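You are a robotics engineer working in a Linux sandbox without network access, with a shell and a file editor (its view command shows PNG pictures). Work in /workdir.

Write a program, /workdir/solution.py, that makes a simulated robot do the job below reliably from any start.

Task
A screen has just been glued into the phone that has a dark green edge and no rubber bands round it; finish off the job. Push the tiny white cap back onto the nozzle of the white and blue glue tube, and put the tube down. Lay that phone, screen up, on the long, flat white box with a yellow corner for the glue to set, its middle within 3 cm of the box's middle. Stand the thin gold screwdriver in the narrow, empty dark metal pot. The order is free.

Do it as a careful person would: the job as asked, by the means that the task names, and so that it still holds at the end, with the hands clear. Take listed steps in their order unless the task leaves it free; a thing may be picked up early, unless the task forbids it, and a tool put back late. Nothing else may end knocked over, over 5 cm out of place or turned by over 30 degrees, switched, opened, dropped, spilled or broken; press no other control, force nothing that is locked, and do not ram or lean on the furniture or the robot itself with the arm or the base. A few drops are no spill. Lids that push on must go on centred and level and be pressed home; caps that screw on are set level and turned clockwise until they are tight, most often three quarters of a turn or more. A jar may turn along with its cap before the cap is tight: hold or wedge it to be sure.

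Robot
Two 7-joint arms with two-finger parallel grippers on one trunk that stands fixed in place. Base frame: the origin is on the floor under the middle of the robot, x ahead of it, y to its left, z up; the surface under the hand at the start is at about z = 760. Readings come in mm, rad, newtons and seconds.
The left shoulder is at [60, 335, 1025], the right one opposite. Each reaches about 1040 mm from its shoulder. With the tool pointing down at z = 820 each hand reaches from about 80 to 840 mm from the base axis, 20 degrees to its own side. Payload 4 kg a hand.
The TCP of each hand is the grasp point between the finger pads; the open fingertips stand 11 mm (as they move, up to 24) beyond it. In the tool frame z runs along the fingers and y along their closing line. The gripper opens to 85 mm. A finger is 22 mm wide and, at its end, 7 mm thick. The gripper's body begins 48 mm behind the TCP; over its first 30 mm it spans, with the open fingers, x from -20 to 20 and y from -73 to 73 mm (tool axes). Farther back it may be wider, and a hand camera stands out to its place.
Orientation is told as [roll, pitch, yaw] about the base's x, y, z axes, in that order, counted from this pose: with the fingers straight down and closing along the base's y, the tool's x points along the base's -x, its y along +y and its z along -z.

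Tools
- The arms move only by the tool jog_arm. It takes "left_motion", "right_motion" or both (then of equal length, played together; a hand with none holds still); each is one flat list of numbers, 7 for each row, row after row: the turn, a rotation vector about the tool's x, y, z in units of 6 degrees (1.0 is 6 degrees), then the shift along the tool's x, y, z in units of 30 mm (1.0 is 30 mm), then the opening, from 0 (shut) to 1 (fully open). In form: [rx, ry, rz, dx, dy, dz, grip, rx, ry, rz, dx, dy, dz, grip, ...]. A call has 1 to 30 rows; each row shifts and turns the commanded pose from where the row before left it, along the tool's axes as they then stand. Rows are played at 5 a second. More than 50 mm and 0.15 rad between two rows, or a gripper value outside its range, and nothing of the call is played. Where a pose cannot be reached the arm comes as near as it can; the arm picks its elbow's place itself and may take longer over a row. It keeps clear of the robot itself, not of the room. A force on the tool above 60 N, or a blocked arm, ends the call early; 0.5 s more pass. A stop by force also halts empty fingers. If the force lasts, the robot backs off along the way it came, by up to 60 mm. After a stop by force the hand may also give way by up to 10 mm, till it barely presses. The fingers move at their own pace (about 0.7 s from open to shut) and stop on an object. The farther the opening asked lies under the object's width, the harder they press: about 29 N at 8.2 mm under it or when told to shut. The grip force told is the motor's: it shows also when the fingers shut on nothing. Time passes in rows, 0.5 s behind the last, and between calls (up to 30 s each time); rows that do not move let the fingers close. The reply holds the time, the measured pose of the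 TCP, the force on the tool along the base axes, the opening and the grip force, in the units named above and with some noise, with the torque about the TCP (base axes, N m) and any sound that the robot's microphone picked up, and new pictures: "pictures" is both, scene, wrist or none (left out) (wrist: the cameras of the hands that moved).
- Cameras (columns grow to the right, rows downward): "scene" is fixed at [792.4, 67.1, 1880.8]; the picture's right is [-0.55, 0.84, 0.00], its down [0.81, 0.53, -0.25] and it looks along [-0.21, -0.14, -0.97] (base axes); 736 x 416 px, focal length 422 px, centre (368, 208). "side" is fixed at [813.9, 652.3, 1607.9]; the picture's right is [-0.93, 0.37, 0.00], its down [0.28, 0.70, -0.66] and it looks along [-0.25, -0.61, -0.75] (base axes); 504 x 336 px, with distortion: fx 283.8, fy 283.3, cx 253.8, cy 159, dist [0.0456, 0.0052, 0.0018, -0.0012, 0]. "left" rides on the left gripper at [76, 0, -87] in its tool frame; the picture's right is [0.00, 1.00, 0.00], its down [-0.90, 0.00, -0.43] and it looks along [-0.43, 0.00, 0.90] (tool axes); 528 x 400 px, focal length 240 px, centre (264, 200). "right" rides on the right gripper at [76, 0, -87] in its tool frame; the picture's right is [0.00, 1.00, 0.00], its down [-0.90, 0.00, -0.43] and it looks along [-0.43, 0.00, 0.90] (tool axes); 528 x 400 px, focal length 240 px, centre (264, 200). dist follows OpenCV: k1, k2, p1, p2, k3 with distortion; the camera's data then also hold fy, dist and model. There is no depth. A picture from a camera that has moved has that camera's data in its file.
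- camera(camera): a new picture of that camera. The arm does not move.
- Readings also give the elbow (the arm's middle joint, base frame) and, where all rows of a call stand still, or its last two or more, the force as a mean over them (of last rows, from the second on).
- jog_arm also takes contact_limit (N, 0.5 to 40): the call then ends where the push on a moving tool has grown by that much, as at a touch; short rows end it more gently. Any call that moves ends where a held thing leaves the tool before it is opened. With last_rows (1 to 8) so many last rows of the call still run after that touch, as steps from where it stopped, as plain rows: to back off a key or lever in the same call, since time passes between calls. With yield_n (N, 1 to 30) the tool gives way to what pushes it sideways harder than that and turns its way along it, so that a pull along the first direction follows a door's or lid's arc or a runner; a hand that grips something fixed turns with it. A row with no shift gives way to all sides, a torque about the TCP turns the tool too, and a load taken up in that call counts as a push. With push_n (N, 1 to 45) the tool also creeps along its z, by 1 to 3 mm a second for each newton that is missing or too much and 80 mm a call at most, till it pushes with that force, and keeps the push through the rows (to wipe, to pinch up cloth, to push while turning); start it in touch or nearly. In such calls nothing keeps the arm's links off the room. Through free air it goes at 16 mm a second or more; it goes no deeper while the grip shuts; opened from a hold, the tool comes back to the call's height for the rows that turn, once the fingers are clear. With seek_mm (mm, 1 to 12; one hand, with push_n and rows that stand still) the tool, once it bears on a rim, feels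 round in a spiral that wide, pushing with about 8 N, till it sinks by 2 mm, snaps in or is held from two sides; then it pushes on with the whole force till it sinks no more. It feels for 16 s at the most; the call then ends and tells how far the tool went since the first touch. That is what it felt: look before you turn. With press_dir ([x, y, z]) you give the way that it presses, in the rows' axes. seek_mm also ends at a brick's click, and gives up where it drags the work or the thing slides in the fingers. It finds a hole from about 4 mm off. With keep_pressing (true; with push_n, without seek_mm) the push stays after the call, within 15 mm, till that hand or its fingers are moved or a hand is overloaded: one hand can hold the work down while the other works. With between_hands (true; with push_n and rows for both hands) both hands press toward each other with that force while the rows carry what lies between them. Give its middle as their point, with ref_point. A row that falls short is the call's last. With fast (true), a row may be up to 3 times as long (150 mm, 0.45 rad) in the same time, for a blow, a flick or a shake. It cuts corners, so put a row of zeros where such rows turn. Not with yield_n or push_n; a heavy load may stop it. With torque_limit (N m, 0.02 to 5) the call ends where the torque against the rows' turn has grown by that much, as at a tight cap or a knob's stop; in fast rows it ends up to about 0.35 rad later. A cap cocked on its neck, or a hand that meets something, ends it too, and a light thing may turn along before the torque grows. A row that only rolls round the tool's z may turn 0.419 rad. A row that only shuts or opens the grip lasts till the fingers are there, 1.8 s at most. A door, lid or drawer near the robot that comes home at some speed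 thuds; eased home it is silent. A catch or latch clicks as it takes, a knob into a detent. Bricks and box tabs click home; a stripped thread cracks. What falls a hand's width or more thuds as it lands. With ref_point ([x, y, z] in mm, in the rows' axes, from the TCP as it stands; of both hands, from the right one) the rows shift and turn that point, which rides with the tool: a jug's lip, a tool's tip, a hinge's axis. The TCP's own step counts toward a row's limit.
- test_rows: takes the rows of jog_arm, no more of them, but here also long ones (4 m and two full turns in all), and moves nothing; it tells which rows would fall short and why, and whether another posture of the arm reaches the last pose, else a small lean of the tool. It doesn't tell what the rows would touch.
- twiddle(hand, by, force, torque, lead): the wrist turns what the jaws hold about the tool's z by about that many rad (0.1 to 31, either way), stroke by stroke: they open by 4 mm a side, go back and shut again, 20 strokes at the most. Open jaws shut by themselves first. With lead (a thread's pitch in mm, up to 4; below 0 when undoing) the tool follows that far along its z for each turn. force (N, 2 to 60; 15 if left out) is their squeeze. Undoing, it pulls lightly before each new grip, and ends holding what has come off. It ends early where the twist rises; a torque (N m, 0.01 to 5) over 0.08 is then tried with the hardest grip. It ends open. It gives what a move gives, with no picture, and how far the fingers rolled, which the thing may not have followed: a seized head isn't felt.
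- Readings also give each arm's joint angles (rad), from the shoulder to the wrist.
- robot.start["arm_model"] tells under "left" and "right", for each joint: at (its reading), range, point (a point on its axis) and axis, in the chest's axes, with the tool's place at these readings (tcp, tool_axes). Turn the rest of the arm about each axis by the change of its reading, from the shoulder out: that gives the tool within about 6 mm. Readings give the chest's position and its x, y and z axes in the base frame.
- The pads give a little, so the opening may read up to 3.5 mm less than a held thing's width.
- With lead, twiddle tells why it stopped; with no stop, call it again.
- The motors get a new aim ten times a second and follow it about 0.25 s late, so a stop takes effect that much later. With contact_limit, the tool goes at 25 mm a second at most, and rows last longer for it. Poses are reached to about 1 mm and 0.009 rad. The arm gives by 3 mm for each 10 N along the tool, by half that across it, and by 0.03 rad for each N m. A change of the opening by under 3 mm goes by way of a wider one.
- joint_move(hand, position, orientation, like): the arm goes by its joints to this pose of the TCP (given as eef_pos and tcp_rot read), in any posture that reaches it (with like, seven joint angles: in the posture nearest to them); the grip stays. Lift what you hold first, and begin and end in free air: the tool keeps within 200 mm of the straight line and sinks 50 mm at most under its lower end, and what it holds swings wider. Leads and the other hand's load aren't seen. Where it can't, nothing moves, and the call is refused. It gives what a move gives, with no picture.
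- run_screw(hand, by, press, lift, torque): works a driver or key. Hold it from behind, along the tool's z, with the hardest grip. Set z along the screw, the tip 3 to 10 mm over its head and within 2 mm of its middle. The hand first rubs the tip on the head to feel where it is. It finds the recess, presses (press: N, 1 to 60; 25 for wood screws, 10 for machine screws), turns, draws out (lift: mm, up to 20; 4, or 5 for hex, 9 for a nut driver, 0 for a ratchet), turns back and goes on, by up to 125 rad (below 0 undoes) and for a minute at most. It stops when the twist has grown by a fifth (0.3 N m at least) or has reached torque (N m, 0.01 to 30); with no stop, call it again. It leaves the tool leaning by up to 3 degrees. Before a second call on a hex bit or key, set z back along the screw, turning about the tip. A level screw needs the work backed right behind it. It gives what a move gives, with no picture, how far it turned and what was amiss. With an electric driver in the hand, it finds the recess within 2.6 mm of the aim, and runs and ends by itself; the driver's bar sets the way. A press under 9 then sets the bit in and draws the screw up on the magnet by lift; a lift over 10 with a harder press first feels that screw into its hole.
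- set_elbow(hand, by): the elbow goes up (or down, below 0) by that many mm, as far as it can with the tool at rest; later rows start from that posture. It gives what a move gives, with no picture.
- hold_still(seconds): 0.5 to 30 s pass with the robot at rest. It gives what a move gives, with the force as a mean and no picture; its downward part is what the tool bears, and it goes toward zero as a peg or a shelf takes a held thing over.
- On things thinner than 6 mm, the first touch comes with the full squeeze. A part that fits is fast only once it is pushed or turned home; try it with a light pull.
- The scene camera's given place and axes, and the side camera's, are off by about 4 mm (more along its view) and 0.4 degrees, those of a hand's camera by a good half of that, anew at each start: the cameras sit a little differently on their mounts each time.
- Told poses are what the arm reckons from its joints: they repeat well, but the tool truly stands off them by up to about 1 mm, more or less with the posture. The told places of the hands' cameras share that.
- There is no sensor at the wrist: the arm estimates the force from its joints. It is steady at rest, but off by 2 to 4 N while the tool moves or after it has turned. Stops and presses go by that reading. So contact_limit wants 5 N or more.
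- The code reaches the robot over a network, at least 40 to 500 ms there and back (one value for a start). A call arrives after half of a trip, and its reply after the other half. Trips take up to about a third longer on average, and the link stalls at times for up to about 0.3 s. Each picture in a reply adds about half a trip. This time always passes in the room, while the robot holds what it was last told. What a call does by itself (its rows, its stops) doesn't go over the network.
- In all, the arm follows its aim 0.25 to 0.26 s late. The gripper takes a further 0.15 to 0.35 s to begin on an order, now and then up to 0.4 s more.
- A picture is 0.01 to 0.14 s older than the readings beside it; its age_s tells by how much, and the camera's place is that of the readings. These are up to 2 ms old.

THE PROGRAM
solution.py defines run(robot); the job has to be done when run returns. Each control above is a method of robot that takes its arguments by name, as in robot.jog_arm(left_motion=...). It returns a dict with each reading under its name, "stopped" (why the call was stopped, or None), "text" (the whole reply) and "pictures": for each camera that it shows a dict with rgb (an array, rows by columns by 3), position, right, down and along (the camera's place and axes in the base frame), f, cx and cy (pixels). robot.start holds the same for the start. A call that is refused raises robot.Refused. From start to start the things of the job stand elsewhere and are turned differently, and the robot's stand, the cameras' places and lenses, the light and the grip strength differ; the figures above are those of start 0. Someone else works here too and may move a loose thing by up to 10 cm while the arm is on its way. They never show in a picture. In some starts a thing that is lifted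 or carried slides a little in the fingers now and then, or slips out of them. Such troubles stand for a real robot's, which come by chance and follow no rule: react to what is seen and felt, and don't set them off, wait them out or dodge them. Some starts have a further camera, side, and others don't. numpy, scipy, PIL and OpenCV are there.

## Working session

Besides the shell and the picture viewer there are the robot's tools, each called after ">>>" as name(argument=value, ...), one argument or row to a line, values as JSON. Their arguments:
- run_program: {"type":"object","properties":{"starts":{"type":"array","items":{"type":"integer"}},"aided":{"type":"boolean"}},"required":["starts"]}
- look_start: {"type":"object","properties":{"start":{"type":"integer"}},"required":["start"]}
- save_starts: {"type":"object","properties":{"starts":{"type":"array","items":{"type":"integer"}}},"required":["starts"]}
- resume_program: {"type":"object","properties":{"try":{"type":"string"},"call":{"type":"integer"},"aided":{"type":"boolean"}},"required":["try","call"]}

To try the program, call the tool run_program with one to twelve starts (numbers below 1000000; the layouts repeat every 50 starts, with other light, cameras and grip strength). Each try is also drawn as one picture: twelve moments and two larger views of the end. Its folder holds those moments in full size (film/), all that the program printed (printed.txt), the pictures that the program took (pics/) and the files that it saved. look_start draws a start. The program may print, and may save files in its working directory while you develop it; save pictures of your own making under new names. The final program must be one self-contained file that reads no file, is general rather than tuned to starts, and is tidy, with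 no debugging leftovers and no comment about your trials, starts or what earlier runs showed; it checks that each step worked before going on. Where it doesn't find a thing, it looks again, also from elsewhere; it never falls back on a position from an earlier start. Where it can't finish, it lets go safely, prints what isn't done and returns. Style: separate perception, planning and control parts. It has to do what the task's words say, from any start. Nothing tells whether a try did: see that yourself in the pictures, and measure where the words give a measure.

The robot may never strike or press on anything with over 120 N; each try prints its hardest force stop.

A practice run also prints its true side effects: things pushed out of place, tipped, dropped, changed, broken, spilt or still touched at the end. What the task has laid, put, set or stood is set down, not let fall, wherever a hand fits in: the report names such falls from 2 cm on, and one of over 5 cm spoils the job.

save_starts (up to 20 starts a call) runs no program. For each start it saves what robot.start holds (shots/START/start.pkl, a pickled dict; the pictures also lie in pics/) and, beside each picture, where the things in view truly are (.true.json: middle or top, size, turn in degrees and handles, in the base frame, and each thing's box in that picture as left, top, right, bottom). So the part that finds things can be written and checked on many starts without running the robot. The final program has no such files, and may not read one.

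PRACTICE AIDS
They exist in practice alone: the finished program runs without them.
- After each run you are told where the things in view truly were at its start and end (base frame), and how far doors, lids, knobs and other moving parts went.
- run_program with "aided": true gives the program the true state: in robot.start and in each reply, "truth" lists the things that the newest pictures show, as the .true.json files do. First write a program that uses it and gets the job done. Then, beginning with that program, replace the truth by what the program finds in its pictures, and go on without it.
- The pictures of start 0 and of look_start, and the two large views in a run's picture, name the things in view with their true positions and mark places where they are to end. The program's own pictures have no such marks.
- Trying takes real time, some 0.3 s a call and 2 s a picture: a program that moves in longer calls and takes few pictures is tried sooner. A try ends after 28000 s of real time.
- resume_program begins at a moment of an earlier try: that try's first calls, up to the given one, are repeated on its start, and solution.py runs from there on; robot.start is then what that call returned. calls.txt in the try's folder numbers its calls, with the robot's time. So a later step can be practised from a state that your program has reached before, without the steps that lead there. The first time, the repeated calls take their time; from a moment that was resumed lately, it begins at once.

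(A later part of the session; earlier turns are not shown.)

```bash
cd /workdir; ls -la . src dev; wc -l src/*
```

```text
.:
total 92
drwxr-xr-x  8 agent agent  4096 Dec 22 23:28 .
drwxr-xr-x 22 root  root   4096 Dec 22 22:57 ..
drwxr-xr-x  2 agent agent  4096 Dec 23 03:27 dev
drwxr-xr-x  2 agent agent  4096 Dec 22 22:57 pics
drwxr-xr-x 54 agent agent  4096 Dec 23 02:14 runs
drwxr-xr-x 37 agent agent  4096 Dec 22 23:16 shots
-rw-r--r--  1 agent agent 55844 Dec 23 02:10 solution.py
drwxr-xr-x  2 agent agent  4096 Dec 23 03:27 src
drwxr-xr-x  3 agent agent  4096 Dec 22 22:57 start0

dev:
total 6248
drwxr-xr-x 2 agent agent    4096 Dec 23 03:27 .
drwxr-xr-x 8 agent agent    4096 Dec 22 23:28 ..
-rw-r--r-- 1 agent agent     166 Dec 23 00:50 aided.sh
-rw-r--r-- 1 agent agent     278 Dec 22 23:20 crop.py
-rw-r--r-- 1 agent agent    3259 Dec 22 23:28 ctl0.py
-rw-r--r-- 1 agent agent    1362 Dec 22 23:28 e1.py
-rw-r--r-- 1 agent agent    1131 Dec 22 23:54 e2.py
-rw-r--r-- 1 agent agent    1222 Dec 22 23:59 e3.py
-rw-r--r-- 1 agent agent     905 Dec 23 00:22 e4.py
-rw-r--r-- 1 agent agent     725 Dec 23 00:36 e5.py
-rw-r--r-- 1 agent agent     904 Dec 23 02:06 e6.py
-rw-r--r-- 1 agent agent      69 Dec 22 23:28 exp.sh
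-rw-r--r-- 1 agent agent     453 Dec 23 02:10 h1.py
-rw-r--r-- 1 agent agent    8420 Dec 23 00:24 job0.py
-rw-r--r-- 1 agent agent    2136 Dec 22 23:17 lib0.py
-rw-r--r-- 1 agent agent    3001 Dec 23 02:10 log.py
-rw-r--r-- 1 agent agent 3453891 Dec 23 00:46 m1.png
-rw-r--r-- 1 agent agent 2803915 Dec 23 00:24 m2.png
-rw-r--r-- 1 agent agent    4837 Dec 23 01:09 mock.py
-rw-r--r-- 1 agent agent     811 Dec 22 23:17 mont.py
-rw-r--r-- 1 agent agent    2113 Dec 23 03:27 pe.py
-rw-r--r-- 1 agent agent     405 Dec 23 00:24 pk.py
-rw-r--r-- 1 agent agent    1301 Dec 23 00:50 stub.py
-rw-r--r-- 1 agent agent     561 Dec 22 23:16 summ.py
-rw-r--r-- 1 agent agent     990 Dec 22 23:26 t1.py
-rw-r--r-- 1 agent agent    1471 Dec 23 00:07 t2.py
-rw-r--r-- 1 agent agent     532 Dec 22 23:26 tri.py
-rw-r--r-- 1 agent agent    1300 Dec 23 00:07 truth.py
-rw-r--r-- 1 agent agent     837 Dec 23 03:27 ts.py
-rw-r--r-- 1 agent agent     130 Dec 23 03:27 ts.sh
-rw-r--r-- 1 agent agent    2026 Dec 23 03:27 tsr.py
-rw-r--r-- 1 agent agent     519 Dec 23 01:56 zoom.py

src:
total 100
drwxr-xr-x 2 agent agent  4096 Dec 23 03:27 .
drwxr-xr-x 8 agent agent  4096 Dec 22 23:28 ..
-rw-r--r-- 1 agent agent  2511 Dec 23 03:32 00_base.py
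-rw-r--r-- 1 agent agent  3577 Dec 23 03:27 05_things.py
-rw-r--r-- 1 agent agent  8858 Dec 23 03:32 10_view.py
-rw-r--r-- 1 agent agent  3064 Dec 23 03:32 11_shapes.py
-rw-r--r-- 1 agent agent  8435 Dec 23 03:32 12_eyes.py
-rw-r--r-- 1 agent agent  1430 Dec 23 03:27 18_bench.py
-rw-r--r-- 1 agent agent  4860 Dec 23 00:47 20_kin.py
-rw-r--r-- 1 agent agent 18825 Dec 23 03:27 22_plan.py
-rw-r--r-- 1 agent agent  5052 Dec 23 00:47 30_control.py
-rw-r--r-- 1 agent agent 13752 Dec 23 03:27 40_job.py
   94 src/00_base.py
   90 src/05_things.py
  155 src/10_view.py
   63 src/11_shapes.py
  147 src/12_eyes.py
   34 src/18_bench.py
   87 src/20_kin.py
  363 src/22_plan.py
  128 src/30_control.py
  295 src/40_job.py
 1456 total
```

```bash
cd /workdir; cat src/00_base.py src/05_things.py src/10_view.py
```

```text
"""Finish a phone repair: cap the glue tube, stand the screwdriver in its pot, lay the phone on its box.

Lengths are in mm and angles in radians. Poses are 4 x 4 matrices, in the base frame unless named otherwise.
The file has four parts: perception, planning, control and the job that strings them together.
"""
import copy
import functools
import itertools
import re
from dataclasses import dataclass, field, replace

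import cv2
import numpy as np
from scipy import ndimage, optimize, spatial
from scipy.spatial.transform import Rotation, Slerp

BENCH_Z = 760.0
SIDES = ("left", "right")
OUTWARD = {"left": 1, "right": -1}
X, Y, Z = np.eye(3)
TOOL_DOWN = np.diag([-1.0, 1.0, -1.0])
FULL_GAP = 85.0
CAMERA_MOUNT = np.array([76.0, 0.0, -87.0])


class Trouble(Exception):
    """A step did not work out."""


class Slip(Trouble):
    """A thing has left the fingers."""

    def __init__(self, thing):
        super().__init__(f"the {thing.name} is not in the fingers")
        self.thing = thing


def unit(v):
    v = np.asarray(v, float)
    return v / np.linalg.norm(v, axis=-1, keepdims=True)


def turn(axis, angle):
    return Rotation.from_rotvec(unit(axis) * angle).as_matrix()


def turn_vector(rotation):
    return Rotation.from_matrix(rotation).as_rotvec()


def heading(yaw):
    return np.array([np.cos(yaw), np.sin(yaw), 0.0])


def wrap(angle, period=2 * np.pi):
    return (angle + period / 2) % period - period / 2


def frame(position, rotation=np.eye(3)):
    pose = np.eye(4)
    pose[:3, :3], pose[:3, 3] = rotation, position
    return pose


def axes_from(z, x):
    """The rotation with this z axis whose x axis comes nearest to the given one."""
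    z = unit(z)
    x = unit(x - z * (x @ z))
    return np.column_stack([x, np.cross(z, x), z])


def shifted(pose, by):
    return frame(pose[:3, 3] + by, pose[:3, :3])


def apply(pose, points):
    return np.asarray(points, float) @ pose[:3, :3].T + pose[:3, 3]


def between(a, b, share):
    step = Rotation.from_rotvec(share * turn_vector(a[:3, :3].T @ b[:3, :3])).as_matrix()
    return frame(a[:3, 3] + share * (b[:3, 3] - a[:3, 3]), a[:3, :3] @ step)


def pose_gap(a, b):
    """Distance and angle between two poses."""
    return np.linalg.norm(a[:3, 3] - b[:3, 3]), np.linalg.norm(turn_vector(a[:3, :3].T @ b[:3, :3]))


def finger_reach(gap):
    """How far the fingertips stand beyond the TCP at this opening."""
    return float(np.interp(gap, [0, 9, 20, 40, 60, 74.5, 85], [23.9, 24.3, 24.1, 22.6, 19.0, 15.3, 11.0]))


# Length, width and height of each thing. Its x axis runs along its length: to the nozzle, the tip or the mouth.
SIZES = {"tube": (102, 42, 24), "cap": (18, 11, 11), "driver": (100, 8, 8),
         "phone": (158, 74, 8), "box": (190, 95, 18), "pot": (32, 32, 70)}
# A tapering thing lies with its x axis rising by this angle and its middle at this height.
TAPERS = {"tube": (np.radians(6), 8.0), "cap": (np.radians(7), 4.7)}
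POT_FLOOR = 3.0


@dataclass
class Thing:
    name: str
    pose: np.ndarray
    size: tuple

    @classmethod
    def lying(cls, name, place, yaw, base=BENCH_Z):
        size, rotation = SIZES[name], turn(Z, yaw)
        height = size[2] / 2
        if name in TAPERS:
            rise, height = TAPERS[name]
            rotation = rotation @ turn(Y, -rise)
        return cls(name, frame([place[0], place[1], base + height], rotation), size)

    @classmethod
    def standing(cls, name, place, yaw=0.0, base=BENCH_Z):
        size = SIZES[name]
        return cls(name, frame([place[0], place[1], base + size[0] / 2], turn(Z, yaw) @ turn(Y, np.pi / 2)), size)

    def resting(self, place, yaw):
        """The same thing, the same way up, elsewhere on the bench."""
        return (Thing.standing if self.upright else Thing.lying)(self.name, place, yaw)

    def at(self, pose):
        return Thing(self.name, pose, self.size)

    @property
    def centre(self):
        return self.pose[:3, 3]

    @property
    def axis(self):
        return self.pose[:3, 0]

    @property
    def front(self):
        return self.centre + self.axis * self.size[0] / 2

    @property
    def yaw(self):
        return np.arctan2(-self.pose[0, 1], self.pose[1, 1])

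    @property
    def upright(self):
        return abs(self.axis[2]) > 0.7

    @property
    def raised(self):
        """Whether it rests, wholly or in part, on something else than the bench."""
        return self.centre[2] > self.resting(self.centre, self.yaw).centre[2] + 0.5

    def corners(self):
        return apply(self.pose, np.array(list(itertools.product((-0.5, 0.5), repeat=3))) * self.size)

    def points(self):
        grid = [np.linspace(-s / 2, s / 2, 2 + int(s / 12)) for s in self.size]
        return apply(self.pose, np.array(list(itertools.product(*grid))))

    def distance(self, points):
        outside = np.abs((points - self.centre) @ self.pose[:3, :3]) - np.array(self.size) / 2
        return np.linalg.norm(np.maximum(outside, 0), axis=-1) + np.minimum(outside.max(-1), 0)


def hand_parts(gap):
    """The hand as prisms in the tool frame, each given by two rectangles (x from, x to, y from, y to, z).

    The first two are the finger pads.
    """
    tip, half = finger_reach(gap), gap / 2
    knuckle = 46 + 27 * gap / FULL_GAP
    finger = [[(-11, 11, half, half + 7.5, tip), (-11, 11, half, half + 7.5, tip - 38)],
              [(-9, 9, half + 7, half + 12, tip - 9), (-11, 11, half + 7, half + 18, tip - 38)],
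              [(-19, 19, half + 2, half + 21, tip - 38), (-20, 20, 8, knuckle, -62)]]
    parts = [[(a, b, s * c, s * d, z) for a, b, c, d, z in part] for part in finger for s in (1, -1)]
    for rectangle, near, far in [((-20, 20, -knuckle, knuckle), -57, -78), ((-34, 34, -34, 34), -78, -310),
                                 ((38, 101, -14, 14), -76, -112), ((38, 87, -48, 48), -137, -165),
                                 ((-58, -38, -15, 15), -77, -115)]:
        parts.append([(*rectangle, near), (*rectangle, far)])
    return [np.array([[[(x, y, r[4]) for y in r[2:4]] for x in r[:2]] for r in part], float) for part in parts]


# ======================================================================================================
# Perception
# ======================================================================================================

def ramp(values, low, high):
    return np.clip((values - low) / (high - low), 0, 1)


def colour_cues(image):
    """How much each pixel looks like each kind of surface, from 0 to 1, judged against the bench's wood."""
    red, green, blue = np.moveaxis(image, 2, 0)
    warmth, saturation = (red - green) / (red + 12), (red - blue) / (red + 12)
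    hue = (green - blue) / np.maximum(red - blue, 10)
    orange = (warmth > 0.18) & (warmth < 0.55) & (saturation > 0.4) & (red > 70)
    wood_level, wood_hue = (np.percentile(red[orange], 65), np.median(hue[orange])) if orange.any() else (200, 0.48)
    brightness = image.max(2) / wood_level
    dark = 1 - ramp(brightness, 0.3, 0.5)
    cool = 1 - ramp(warmth, 0.08, 0.2)
    gold = ramp(hue - wood_hue, 0.05, 0.17) * ramp(saturation, 0.25, 0.45) * ramp(brightness, 0.2, 0.4)
    wood = (1 - dark) * (1 - cool) * (1 - gold)
    spread = np.linalg.norm(cv2.morphologyEx(cv2.blur(image, (2, 2)), cv2.MORPH_GRADIENT, np.ones((3, 3))), axis=2)
    return {"dark": dark, "pale": cool * ramp(brightness, 0.35, 0.6), "gold": gold, "wood": wood,
            "busy": ramp(spread / (cv2.blur(red, (15, 15)) + 30), 0.1, 0.3)}


class View:
    """A picture with its camera. A hand's own fingers are masked in the pictures of its camera."""

    def __init__(self, picture, tool=None, gap=None, mount_error=np.zeros(3)):
        self.tool, self.gap = tool, gap
        self.position = np.array(picture["position"]) + (0 if tool is None else tool[:3, :3] @ mount_error)
        self.axes = np.array([picture[name] for name in ("right", "down", "along")])
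        self.focal = np.array([picture["f"], picture.get("fy", picture["f"])])
        self.centre = np.array([picture["cx"], picture["cy"]]) - 0.5
        self.distortion = picture.get("dist")
        self.image = cv2.GaussianBlur(np.asarray(picture["rgb"], np.float32), (0, 0), 0.6)
        self.cues = colour_cues(self.image)
        self.open = np.ones(self.image.shape[:2], np.float32)
        if tool is not None:
            for part in hand_parts(gap)[:7]:
                cv2.fillConvexPoly(self.open, self.silhouette(apply(tool, part)), 0)

    def silhouette(self, part):
        return np.int32(cv2.convexHull(self.project(part)).round())

    def without(self, things, rims=()):
        """The same view with these things masked, and with the rims of some others."""
        view = copy.copy(self)
        view.open = self.open.copy()
        for thing, filled_in in [(thing, True) for thing in things] + [(thing, False) for thing in rims]:
            for part in shape_of(thing):
                if ((part - self.position) @ self.axes[2]).min() > 5:
                    cv2.polylines(view.open, [self.silhouette(part)], True, 0, 4 if filled_in else 7)
                    if filled_in:
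                        cv2.fillConvexPoly(view.open, self.silhouette(part), 0)
        return view

    def project(self, points):
        """The pixels of points, one row for each."""
        local = (np.reshape(points, (-1, 3)) - self.position) @ self.axes.T
        x, y = (local[:, :2] / np.maximum(local[:, 2:], 1)).T
        if self.distortion is not None:
            k1, k2, p1, p2, k3 = self.distortion
            r2 = np.minimum(x * x + y * y, 2)
            radial = 1 + r2 * (k1 + r2 * (k2 + r2 * k3))
            x, y = (x * radial + 2 * p1 * x * y + p2 * (r2 + 2 * x * x),
                    y * radial + 2 * p2 * x * y + p1 * (r2 + 2 * y * y))
        return np.float32(np.clip(np.column_stack([x, y]) * self.focal + self.centre, -1e4, 1e4))

    def outline(self, parts, hidden_by=()):
        """Points on the outline of convex parts as seen from here, with their outward normals in the picture."""
        hulls = []
        for part in (*parts, *hidden_by):
            pixels = self.project(part)
            order = cv2.convexHull(pixels, returnPoints=False)[:, 0]
            hulls.append((np.reshape(part, (-1, 3))[order], pixels[order]))
        points, normals = [], []
        for k, (corners, pixels) in enumerate(hulls[:len(parts)]):
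            steps = np.roll(pixels, -1, 0) - pixels
            lengths = np.linalg.norm(steps, axis=1) + 1e-6
            stations = np.arange(0.5, lengths.sum(), max(1.5, lengths.sum() / 120))
            side = np.searchsorted(np.cumsum(lengths), stations).clip(0, len(steps) - 1)
            share = 1 - (np.cumsum(lengths)[side] - stations) / lengths[side]
            found = corners[side] + (np.roll(corners, -1, 0) - corners)[side] * share[:, None]
            free = np.array([all(cv2.pointPolygonTest(other, pixel.tolist(), True) < -1
                                 for j, (_, other) in enumerate(hulls) if j != k) for pixel in self.project(found)], bool)
            points.append(found[free])
            normals.append((steps[:, ::-1] * [1, -1] / lengths[:, None])[side][free])
        return np.vstack(points), np.vstack(normals)

    def edge_strength(self, pixels, normals, offsets):
        """How much it looks like the edge of a thing at each offset along each normal, from 0 to 1."""
        def along(image, shift):
            return sample(image, pixels[:, None] + normals[:, None] * (offsets + shift)[:, None])

        inner, outer = along(self.image, -1), along(self.image, 1)
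        contrast = np.linalg.norm(outer - inner, axis=2) / (np.linalg.norm(outer + inner, axis=2) / 2 + 60)
        onto_wood = np.maximum(along(self.cues["wood"], 2) - along(self.cues["wood"], -2), 0)
        return contrast / (contrast + 0.3) * (0.4 + 0.6 * onto_wood)


def sample(image, pixels, outside=cv2.BORDER_REPLICATE):
    return cv2.remap(image, np.float32(pixels), None, cv2.INTER_LINEAR, borderMode=outside)


def fit_outline(parts, pose, views, twists, stiffness=0.003, hidden_by=()):
    """The pose at which the outline of the parts lies best on edges in the views, and how well it does, from 0 to 1.

    Each twist is a way in which the pose may be off, as far as it may: a shift and a turn about the pose's origin.
    """
    twists, total, quality = np.array(twists, float), np.zeros(len(twists)), 0.0
    grid = np.array(list(itertools.product(np.linspace(-1, 1, 11), repeat=len(twists))))
    for scale in (1.0, 0.5, 0.25, 0.1):
        scores, count = np.zeros(len(grid)), 0
        for view in views:
            points, normals = view.outline([apply(pose, part) for part in parts], hidden_by)
            pixels = view.project(points)
            if len(points):
                around = pixels[:, None] + normals[:, None] * np.array([[-2], [2]])
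                keep = sample(view.open, around, cv2.BORDER_CONSTANT).min(1) > 0.9
                points, normals, pixels = points[keep], normals[keep], pixels[keep]
            if not len(points):
                continue
            motions = [twist[:3] + np.cross(twist[3:], points - pose[:3, 3]) for twist in twists * scale]
            rates = np.array([((view.project(points + motion / 10) - pixels) * normals).sum(1) * 10 for motion in motions])
            reach = int(np.abs(rates).sum(0).max() * 4) + 12
            strength = view.edge_strength(pixels, normals, np.arange(-reach, reach + 1) / 4)
            strength = ndimage.gaussian_filter1d(strength, 1 + np.abs(rates).mean() / 2, axis=1)
            scores += strength[np.arange(len(points)), np.rint(grid @ rates * 4).astype(int) + reach].sum(1)
            count += len(points)
        if count < 6:
            return pose, 0.0
        best = np.argmax(scores / count - stiffness * ((total + grid * scale) ** 2).sum(1))
        step, quality = grid[best] * scale @ twists, scores[best] / count
        total += grid[best] * scale
        pose = frame(pose[:3, 3] + step[:3], Rotation.from_rotvec(step[3:]).as_matrix() @ pose[:3, :3])
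    return pose, quality


def twists(shifts=(), turns=()):
    return [[*shift, 0, 0, 0] for shift in shifts] + [[0, 0, 0, *axis] for axis in turns]


def mount_error(shots):
    """How far a hand's camera sits from its told place, in the tool frame, as shown by where its open fingers appear.

    Each shot is a picture with the pose of the tool.
    """
    views = [View({**picture, "position": apply(np.linalg.inv(tool), picture["position"]),
                   **{name: picture[name] @ tool[:3, :3] for name in ("right", "down", "along")}})
             for picture, tool in shots]
    pad = np.array([(x * width, y, z) for width, z in ((9.4, 10.3), (11.3, -27.2)) for x in (-1, 1) for y in (42.5, 50.3)])
    pose, _ = fit_outline([pad, pad * [1, -1, 1]], np.eye(4), views, twists(8 * np.eye(3)),
                          hidden_by=hand_parts(FULL_GAP)[2:6])
    return -pose[:3, 3]
```

```bash
cd /workdir; cat src/11_shapes.py src/12_eyes.py src/18_bench.py
```

```text
def lathe(*stations):
    """A convex part, from its cross-sections along x: (x, radius) or (x, half width, half height)."""
    angles = np.linspace(0, 2 * np.pi, 20, endpoint=False)
    return np.array([(x, radii[0] * np.cos(a), radii[-1] * np.sin(a)) for x, *radii in stations for a in angles])


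def slab(size, rounding):
    """A flat convex part with rounded corners."""
    angles = (np.arange(24) + 0.5) * np.pi / 12
    around = np.column_stack([np.cos(angles), np.sin(angles)])
    rim = np.sign(around) * (np.array(size[:2]) / 2 - rounding) + around * rounding
    return np.array([(*corner, z * size[2] / 2) for corner in rim for z in (-1, 1)])


SHAPES = {
    "tube": [lathe((-51, 21, 0.8), (36, 14.5, 12), (42, 5)), lathe((42, 4.5), (51, 4.5)), lathe((51, 0.7), (63, 0.7))],
    "cap": [lathe((9, 5.5), (1, 5), (-9, 2.4))],
    "driver": [lathe((-50, 3.8), (12, 3.8), (20, 2)), lathe((20, 1.3), (50, 1.3))],
    "phone": [slab(SIZES["phone"], 9)],
    "box": [slab(SIZES["box"], 0.5)],
    "pot": [lathe((-35, 16), (35, 16))[:, ::-1]],
}


def shape_of(thing):
    return [apply(thing.pose, part) for part in SHAPES[thing.name]] if thing.name in SHAPES else [thing.corners()]


def area(xs, ys):
    return np.array(list(itertools.product(xs, ys)), float)


def filled(length, width):
    return area(np.arange(-length / 2, length / 2 + 1, 3), np.arange(-width / 2, width / 2 + 1, 3))


def around(*corners):
    """Points along the polygon with these corners and their mirror images across the x axis."""
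    loop = np.array([*corners, *[(x, -y) for x, y in corners[::-1]], corners[0]], float)
    return np.vstack([np.linspace(a, b, 2 + int(np.linalg.norm(b - a) / 3)) for a, b in zip(loop, loop[1:])])


def rings(*radii):
    return np.array([radius * heading(angle)[:2] for radius in radii for angle in np.arange(16) * np.pi / 8])


TUBE_BODY = np.array([(x, share * (16 - x / 16)) for x in range(-47, 37, 4) for share in (-0.9, -0.45, 0, 0.45, 0.9)])
# What tells each thing: (cue, whether it is there, at which height, at which points seen from above).
MARKS = {
    "box": [("wood", False, 18, filled(180, 87)), ("pale", True, 18, around((-91, 43), (91, 43))),
            ("wood", True, 9, around((-107, 60), (107, 60)))],
    "phone": [("wood", False, 8, filled(150, 66)), ("dark", True, 8, around((-73, 32), (73, 32))),
              ("dark", False, 4, around((-87, 45), (87, 45)))],
    "tube": [("pale", True, 11, TUBE_BODY), ("pale", False, 8, around((-57, 28), (36, 22), (52, 10)))],
    "pot": [("dark", True, 3, rings(5, 11)), ("dark", True, 35, rings(5, 11)), ("dark", True, 66, rings(5, 11)),
            ("dark", False, 0, rings(25))],
    "driver": [("gold", True, 5, area(range(-48, 16, 2), (-1, 1))), ("gold", False, 4, around((-58, 9), (26, 9))),
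               ("busy", True, 4, np.vstack([area(range(-48, 16, 2), (-3, 3)), area(range(20, 50), (-1, 1))])),
               ("busy", False, 4, around((-58, 11), (20, 11), (24, 8), (58, 8)))],
    "cap": [("pale", True, 5, rings(0.5, 2.5)), ("pale", False, 4, rings(14))],
}


class Chart:
    """The colour cues of several views, laid onto level planes over a part of the bench. Rows run along x."""

    def __init__(self, views, low, high, step, near_edge=None):
        self.views, self.step, self.layers = views, step, {}
        self.places = np.stack(np.meshgrid(*[np.arange(a, b, step) for a, b in zip(low, high)], indexing="ij"), -1)
        self.on_wood = np.ones(self.places.shape[:2], bool)
        if near_edge:
            self.on_wood = np.abs(self.places[..., 0] - near_edge - Bench.DEPTH / 2) < Bench.DEPTH / 2 - 2

    def layer(self, cue, height):
        """The mean of a cue over the views, and where it is known. Beyond the wood, only gold means anything."""
        if (cue, height) not in self.layers:
            points = np.dstack([self.places, np.full(self.on_wood.shape, BENCH_Z + height)])
            total, weights = 0, 0
            for view in self.views:
                pixels = view.project(points).reshape(self.places.shape)
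                weight = (100 / np.linalg.norm(points - view.position, axis=2)) ** 3 * (self.on_wood | (cue == "gold"))
                weight *= sample(view.open, pixels, cv2.BORDER_CONSTANT)
                total, weights = total + weight * sample(view.cues[cue], pixels), weights + weight
            self.layers[cue, height] = np.float32(total / np.maximum(weights, 1e-9)), np.float32(weights > 0)
        return self.layers[cue, height]

    def match(self, marks, yaw, base):
        """How well the marks agree with the views at each place, from 0 to 1."""
        shares = []
        for cue, present, height, points in marks:
            cells = np.rint(points @ turn(Z, yaw)[:2, :2].T / self.step).astype(int)
            half = np.abs(cells).max(0)
            kernel = np.zeros(2 * half + 1, np.float32)
            np.add.at(kernel, tuple((cells + half).T), 1 / len(cells))
            value, known = self.layer(cue, base + height)
            agreeing, seen = (cv2.filter2D(image, -1, kernel, borderType=cv2.BORDER_CONSTANT)
                              for image in (value if present else known - value, known))
            shares.append((agreeing + (0.0 if present else 0.02)) / (seen + 0.04))
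        return (np.mean(shares, 0) + np.min(shares, 0)) / 2

    def candidates(self, name, yaws, base, count=3):
        """The places, apart from each other, where a thing's marks agree best, as (place, yaw, agreement)."""
        scores = np.array([self.match(MARKS[name], yaw, base) for yaw in yaws])
        best = scores.max(0) * self.on_wood
        for _ in range(count):
            row, column = np.unravel_index(best.argmax(), best.shape)
            yield self.places[row, column], yaws[scores[:, row, column].argmax()], best[row, column]
            best[np.linalg.norm(self.places - self.places[row, column], axis=2) < SIZES[name][0] / 4 + 12] = 0

    def blobs(self, cue, least_length):
        """Boxes round the patches in which a cue is strong."""
        patches = cv2.morphologyEx(np.uint8(self.layer(cue, 5)[0] > 0.75), cv2.MORPH_OPEN, np.ones((2, 2), np.uint8))
        labels, count = ndimage.label(patches)
        for label in range(1, count + 1):
            centre, (length, width), angle = cv2.minAreaRect(np.float32(self.places[labels == label]))
            if max(length, width) > least_length and min(length, width) > 5:
                height = 12 if min(length, width) < 45 else 30
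                yield Thing("clutter", frame([*centre, BENCH_Z + height / 2], turn(Z, np.radians(angle))),
                            (length + 5, width + 5, height))


def settled(thing, support, margin):
    """A thing that rests on the bench, raised and tilted as far as it overlaps a support that is grown by a margin."""
    points = filled(*((2, 2) if thing.name == "cap" else thing.size[:2])) @ turn(Z, thing.yaw)[:2, :2].T
    over = support.distance(np.insert(points + thing.centre[:2], 2, support.centre[2], 1)) < margin
    if not over.any():
        return thing
    heights = over * (support.corners()[:, 2].max() - BENCH_Z)
    rise, *slope = optimize.linprog([1, 0, 0], -np.insert(points, 0, 1, 1), -heights, bounds=(None, None)).x
    tilt = axes_from([-slope[0], -slope[1], 1], X)
    return thing.at(frame(thing.centre + Z * rise, tilt @ thing.pose[:3, :3]))


def refined(thing, views):
    """The thing, slid and turned a little so that its outline fits the views, and how well it then does."""
    reach = float(np.clip(thing.size[0] / 12, 5, 12))
    turns = [] if thing.name == "pot" or thing.upright else [Z * min(0.5, 1.6 * reach / thing.size[0])]
    pose, quality = fit_outline(SHAPES[thing.name], thing.pose, views, twists([X * reach, Y * reach], turns))
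    return thing.at(pose), quality


def postures(name, place, yaw):
    """The ways in which a thing may rest on the bench where its marks were found."""
    if name == "cap":
        return [Thing.standing(name, place)] + [Thing.lying(name, place, k * np.pi / 4) for k in range(8)]
    reversed_by = {"tube": [10], "driver": [34]}.get(name, [])
    return [Thing.lying(name, place, yaw)] + [Thing.lying(name, place - back * heading(yaw)[:2], yaw + np.pi)
                                              for back in reversed_by]


class Eyes:
    """Finds the things in pictures and keeps the Bench up to date with what a survey shows."""

    # The yaws, in degrees, at which each thing is looked for.
    YAWS = {"box": range(0, 180, 5), "phone": range(0, 180, 5), "tube": range(0, 360, 8), "pot": [0],
            "driver": range(0, 360, 4), "cap": [0]}
    # The least agreement of its marks, and the least quality of its outline, at which a thing counts as seen.
    LEAST = {"box": (0.6, 0.2), "phone": (0.6, 0.2), "tube": (0.6, 0.2), "pot": (0.6, 0.15),
             "driver": (0.4, 0.08), "cap": (0.4, 0.15)}
    # What each thing may have come to lie on.
    SUPPORTS = {"phone": "box", "tube": "phone", "driver": "phone", "cap": "phone"}

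    def __init__(self, bench):
        self.bench = bench
        self.mount_errors = dict.fromkeys(SIDES, np.zeros(3))

    def find_near_edge(self, views):
        chart = Chart(views, (350, -300), (1100, 300), 2.0)
        wood, known = chart.layer("wood", 0)
        profile = (2 * wood - known).sum(1) / np.maximum(known.sum(1), 50)
        band = np.ones(15)
        template = np.concatenate([-band, band, np.full(int(Bench.DEPTH / 2) - 2 * len(band), 0.2), band, -band])
        self.bench.near_edge = chart.places[np.correlate(profile, template).argmax() + len(band), 0, 0] - 1

    def search(self, name, chart, yaws, support=None):
        """The thing where it fits best, or None."""
        best, most = None, 0.0
        for place, yaw, agreement in chart.candidates(name, np.radians(yaws), 0):
            for flat in postures(name, place, yaw) if agreement > self.LEAST[name][0] else ():
                fits = [refined(flat, chart.views)]
                if support and (raised := settled(flat, support, 5)).raised:
                    for margin in (2, 0.5):
                        raised = refined(raised, chart.views)[0]
                        raised = settled(flat.resting(raised.centre, raised.yaw), support, margin)
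                    fits.append(refined(raised, chart.views))
                for thing, quality in fits:
                    NOTE(name, thing, agreement, quality)
                    if quality > self.LEAST[name][1] and agreement ** 2 * quality > most:
                        best, most = thing, agreement ** 2 * quality
        return best

    def survey(self, views):
        self.find_near_edge(views)
        bench, things, clutter = self.bench, {}, []

        def chart_of_the_rest(support=None):
            known = [thing for thing in [*things.values(), *clutter] if thing is not support]
            return Chart([view.without(known, [support] if support else []) for view in views],
                         (bench.near_edge - 50, -670), (bench.near_edge + Bench.DEPTH + 50, 670), 2.0, bench.near_edge)

        for name, yaws in self.YAWS.items():
            if name == "cap":
                rest = chart_of_the_rest()
                clutter = [*rest.blobs("pale", 36), *rest.blobs("dark", 16)]
            support = things.get(self.SUPPORTS.get(name))
            if thing := self.search(name, chart_of_the_rest(support), yaws, support):
                things[name] = thing
        bench.things, bench.clutter = things, clutter
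@dataclass
class Bench:
    """What is known of the bench: the x of its near edge, the job's things and other things."""
    near_edge: float = 0.0
    things: dict = field(default_factory=dict)
    clutter: list = field(default_factory=list)
    capped: bool = False
    potted: bool = False
    DEPTH = 272.0

    def __getitem__(self, name):
        if name not in self.things:
            raise Trouble(f"the {name} was not found")
        return self.things[name]

    @property
    def missing(self):
        stowed = {"cap": self.capped, "driver": self.potted}
        return [name for name in SIZES if name not in self.things and not stowed.get(name)]

    def distance(self, points, ignore=()):
        others = [thing for name, thing in self.things.items() if name not in ignore] + self.clutter
        if self.potted and "pot" in self.things:
            others.append(Thing("handle", shifted(self["pot"].pose, Z * 53), (48, 48, 36)))
        return min([np.inf] + [thing.distance(points).min() for thing in others])

    def has_room(self, thing, space, margin=28.0):
        """Whether a thing would lie this far from all others and, with a margin, that far within the bench."""
        points = thing.points()
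        depth = points[:, 0] - self.near_edge
        inside = depth.min() > 22 and (not margin or depth.max() < self.DEPTH - margin)
        return inside and self.distance(points, [thing.name]) > space
```

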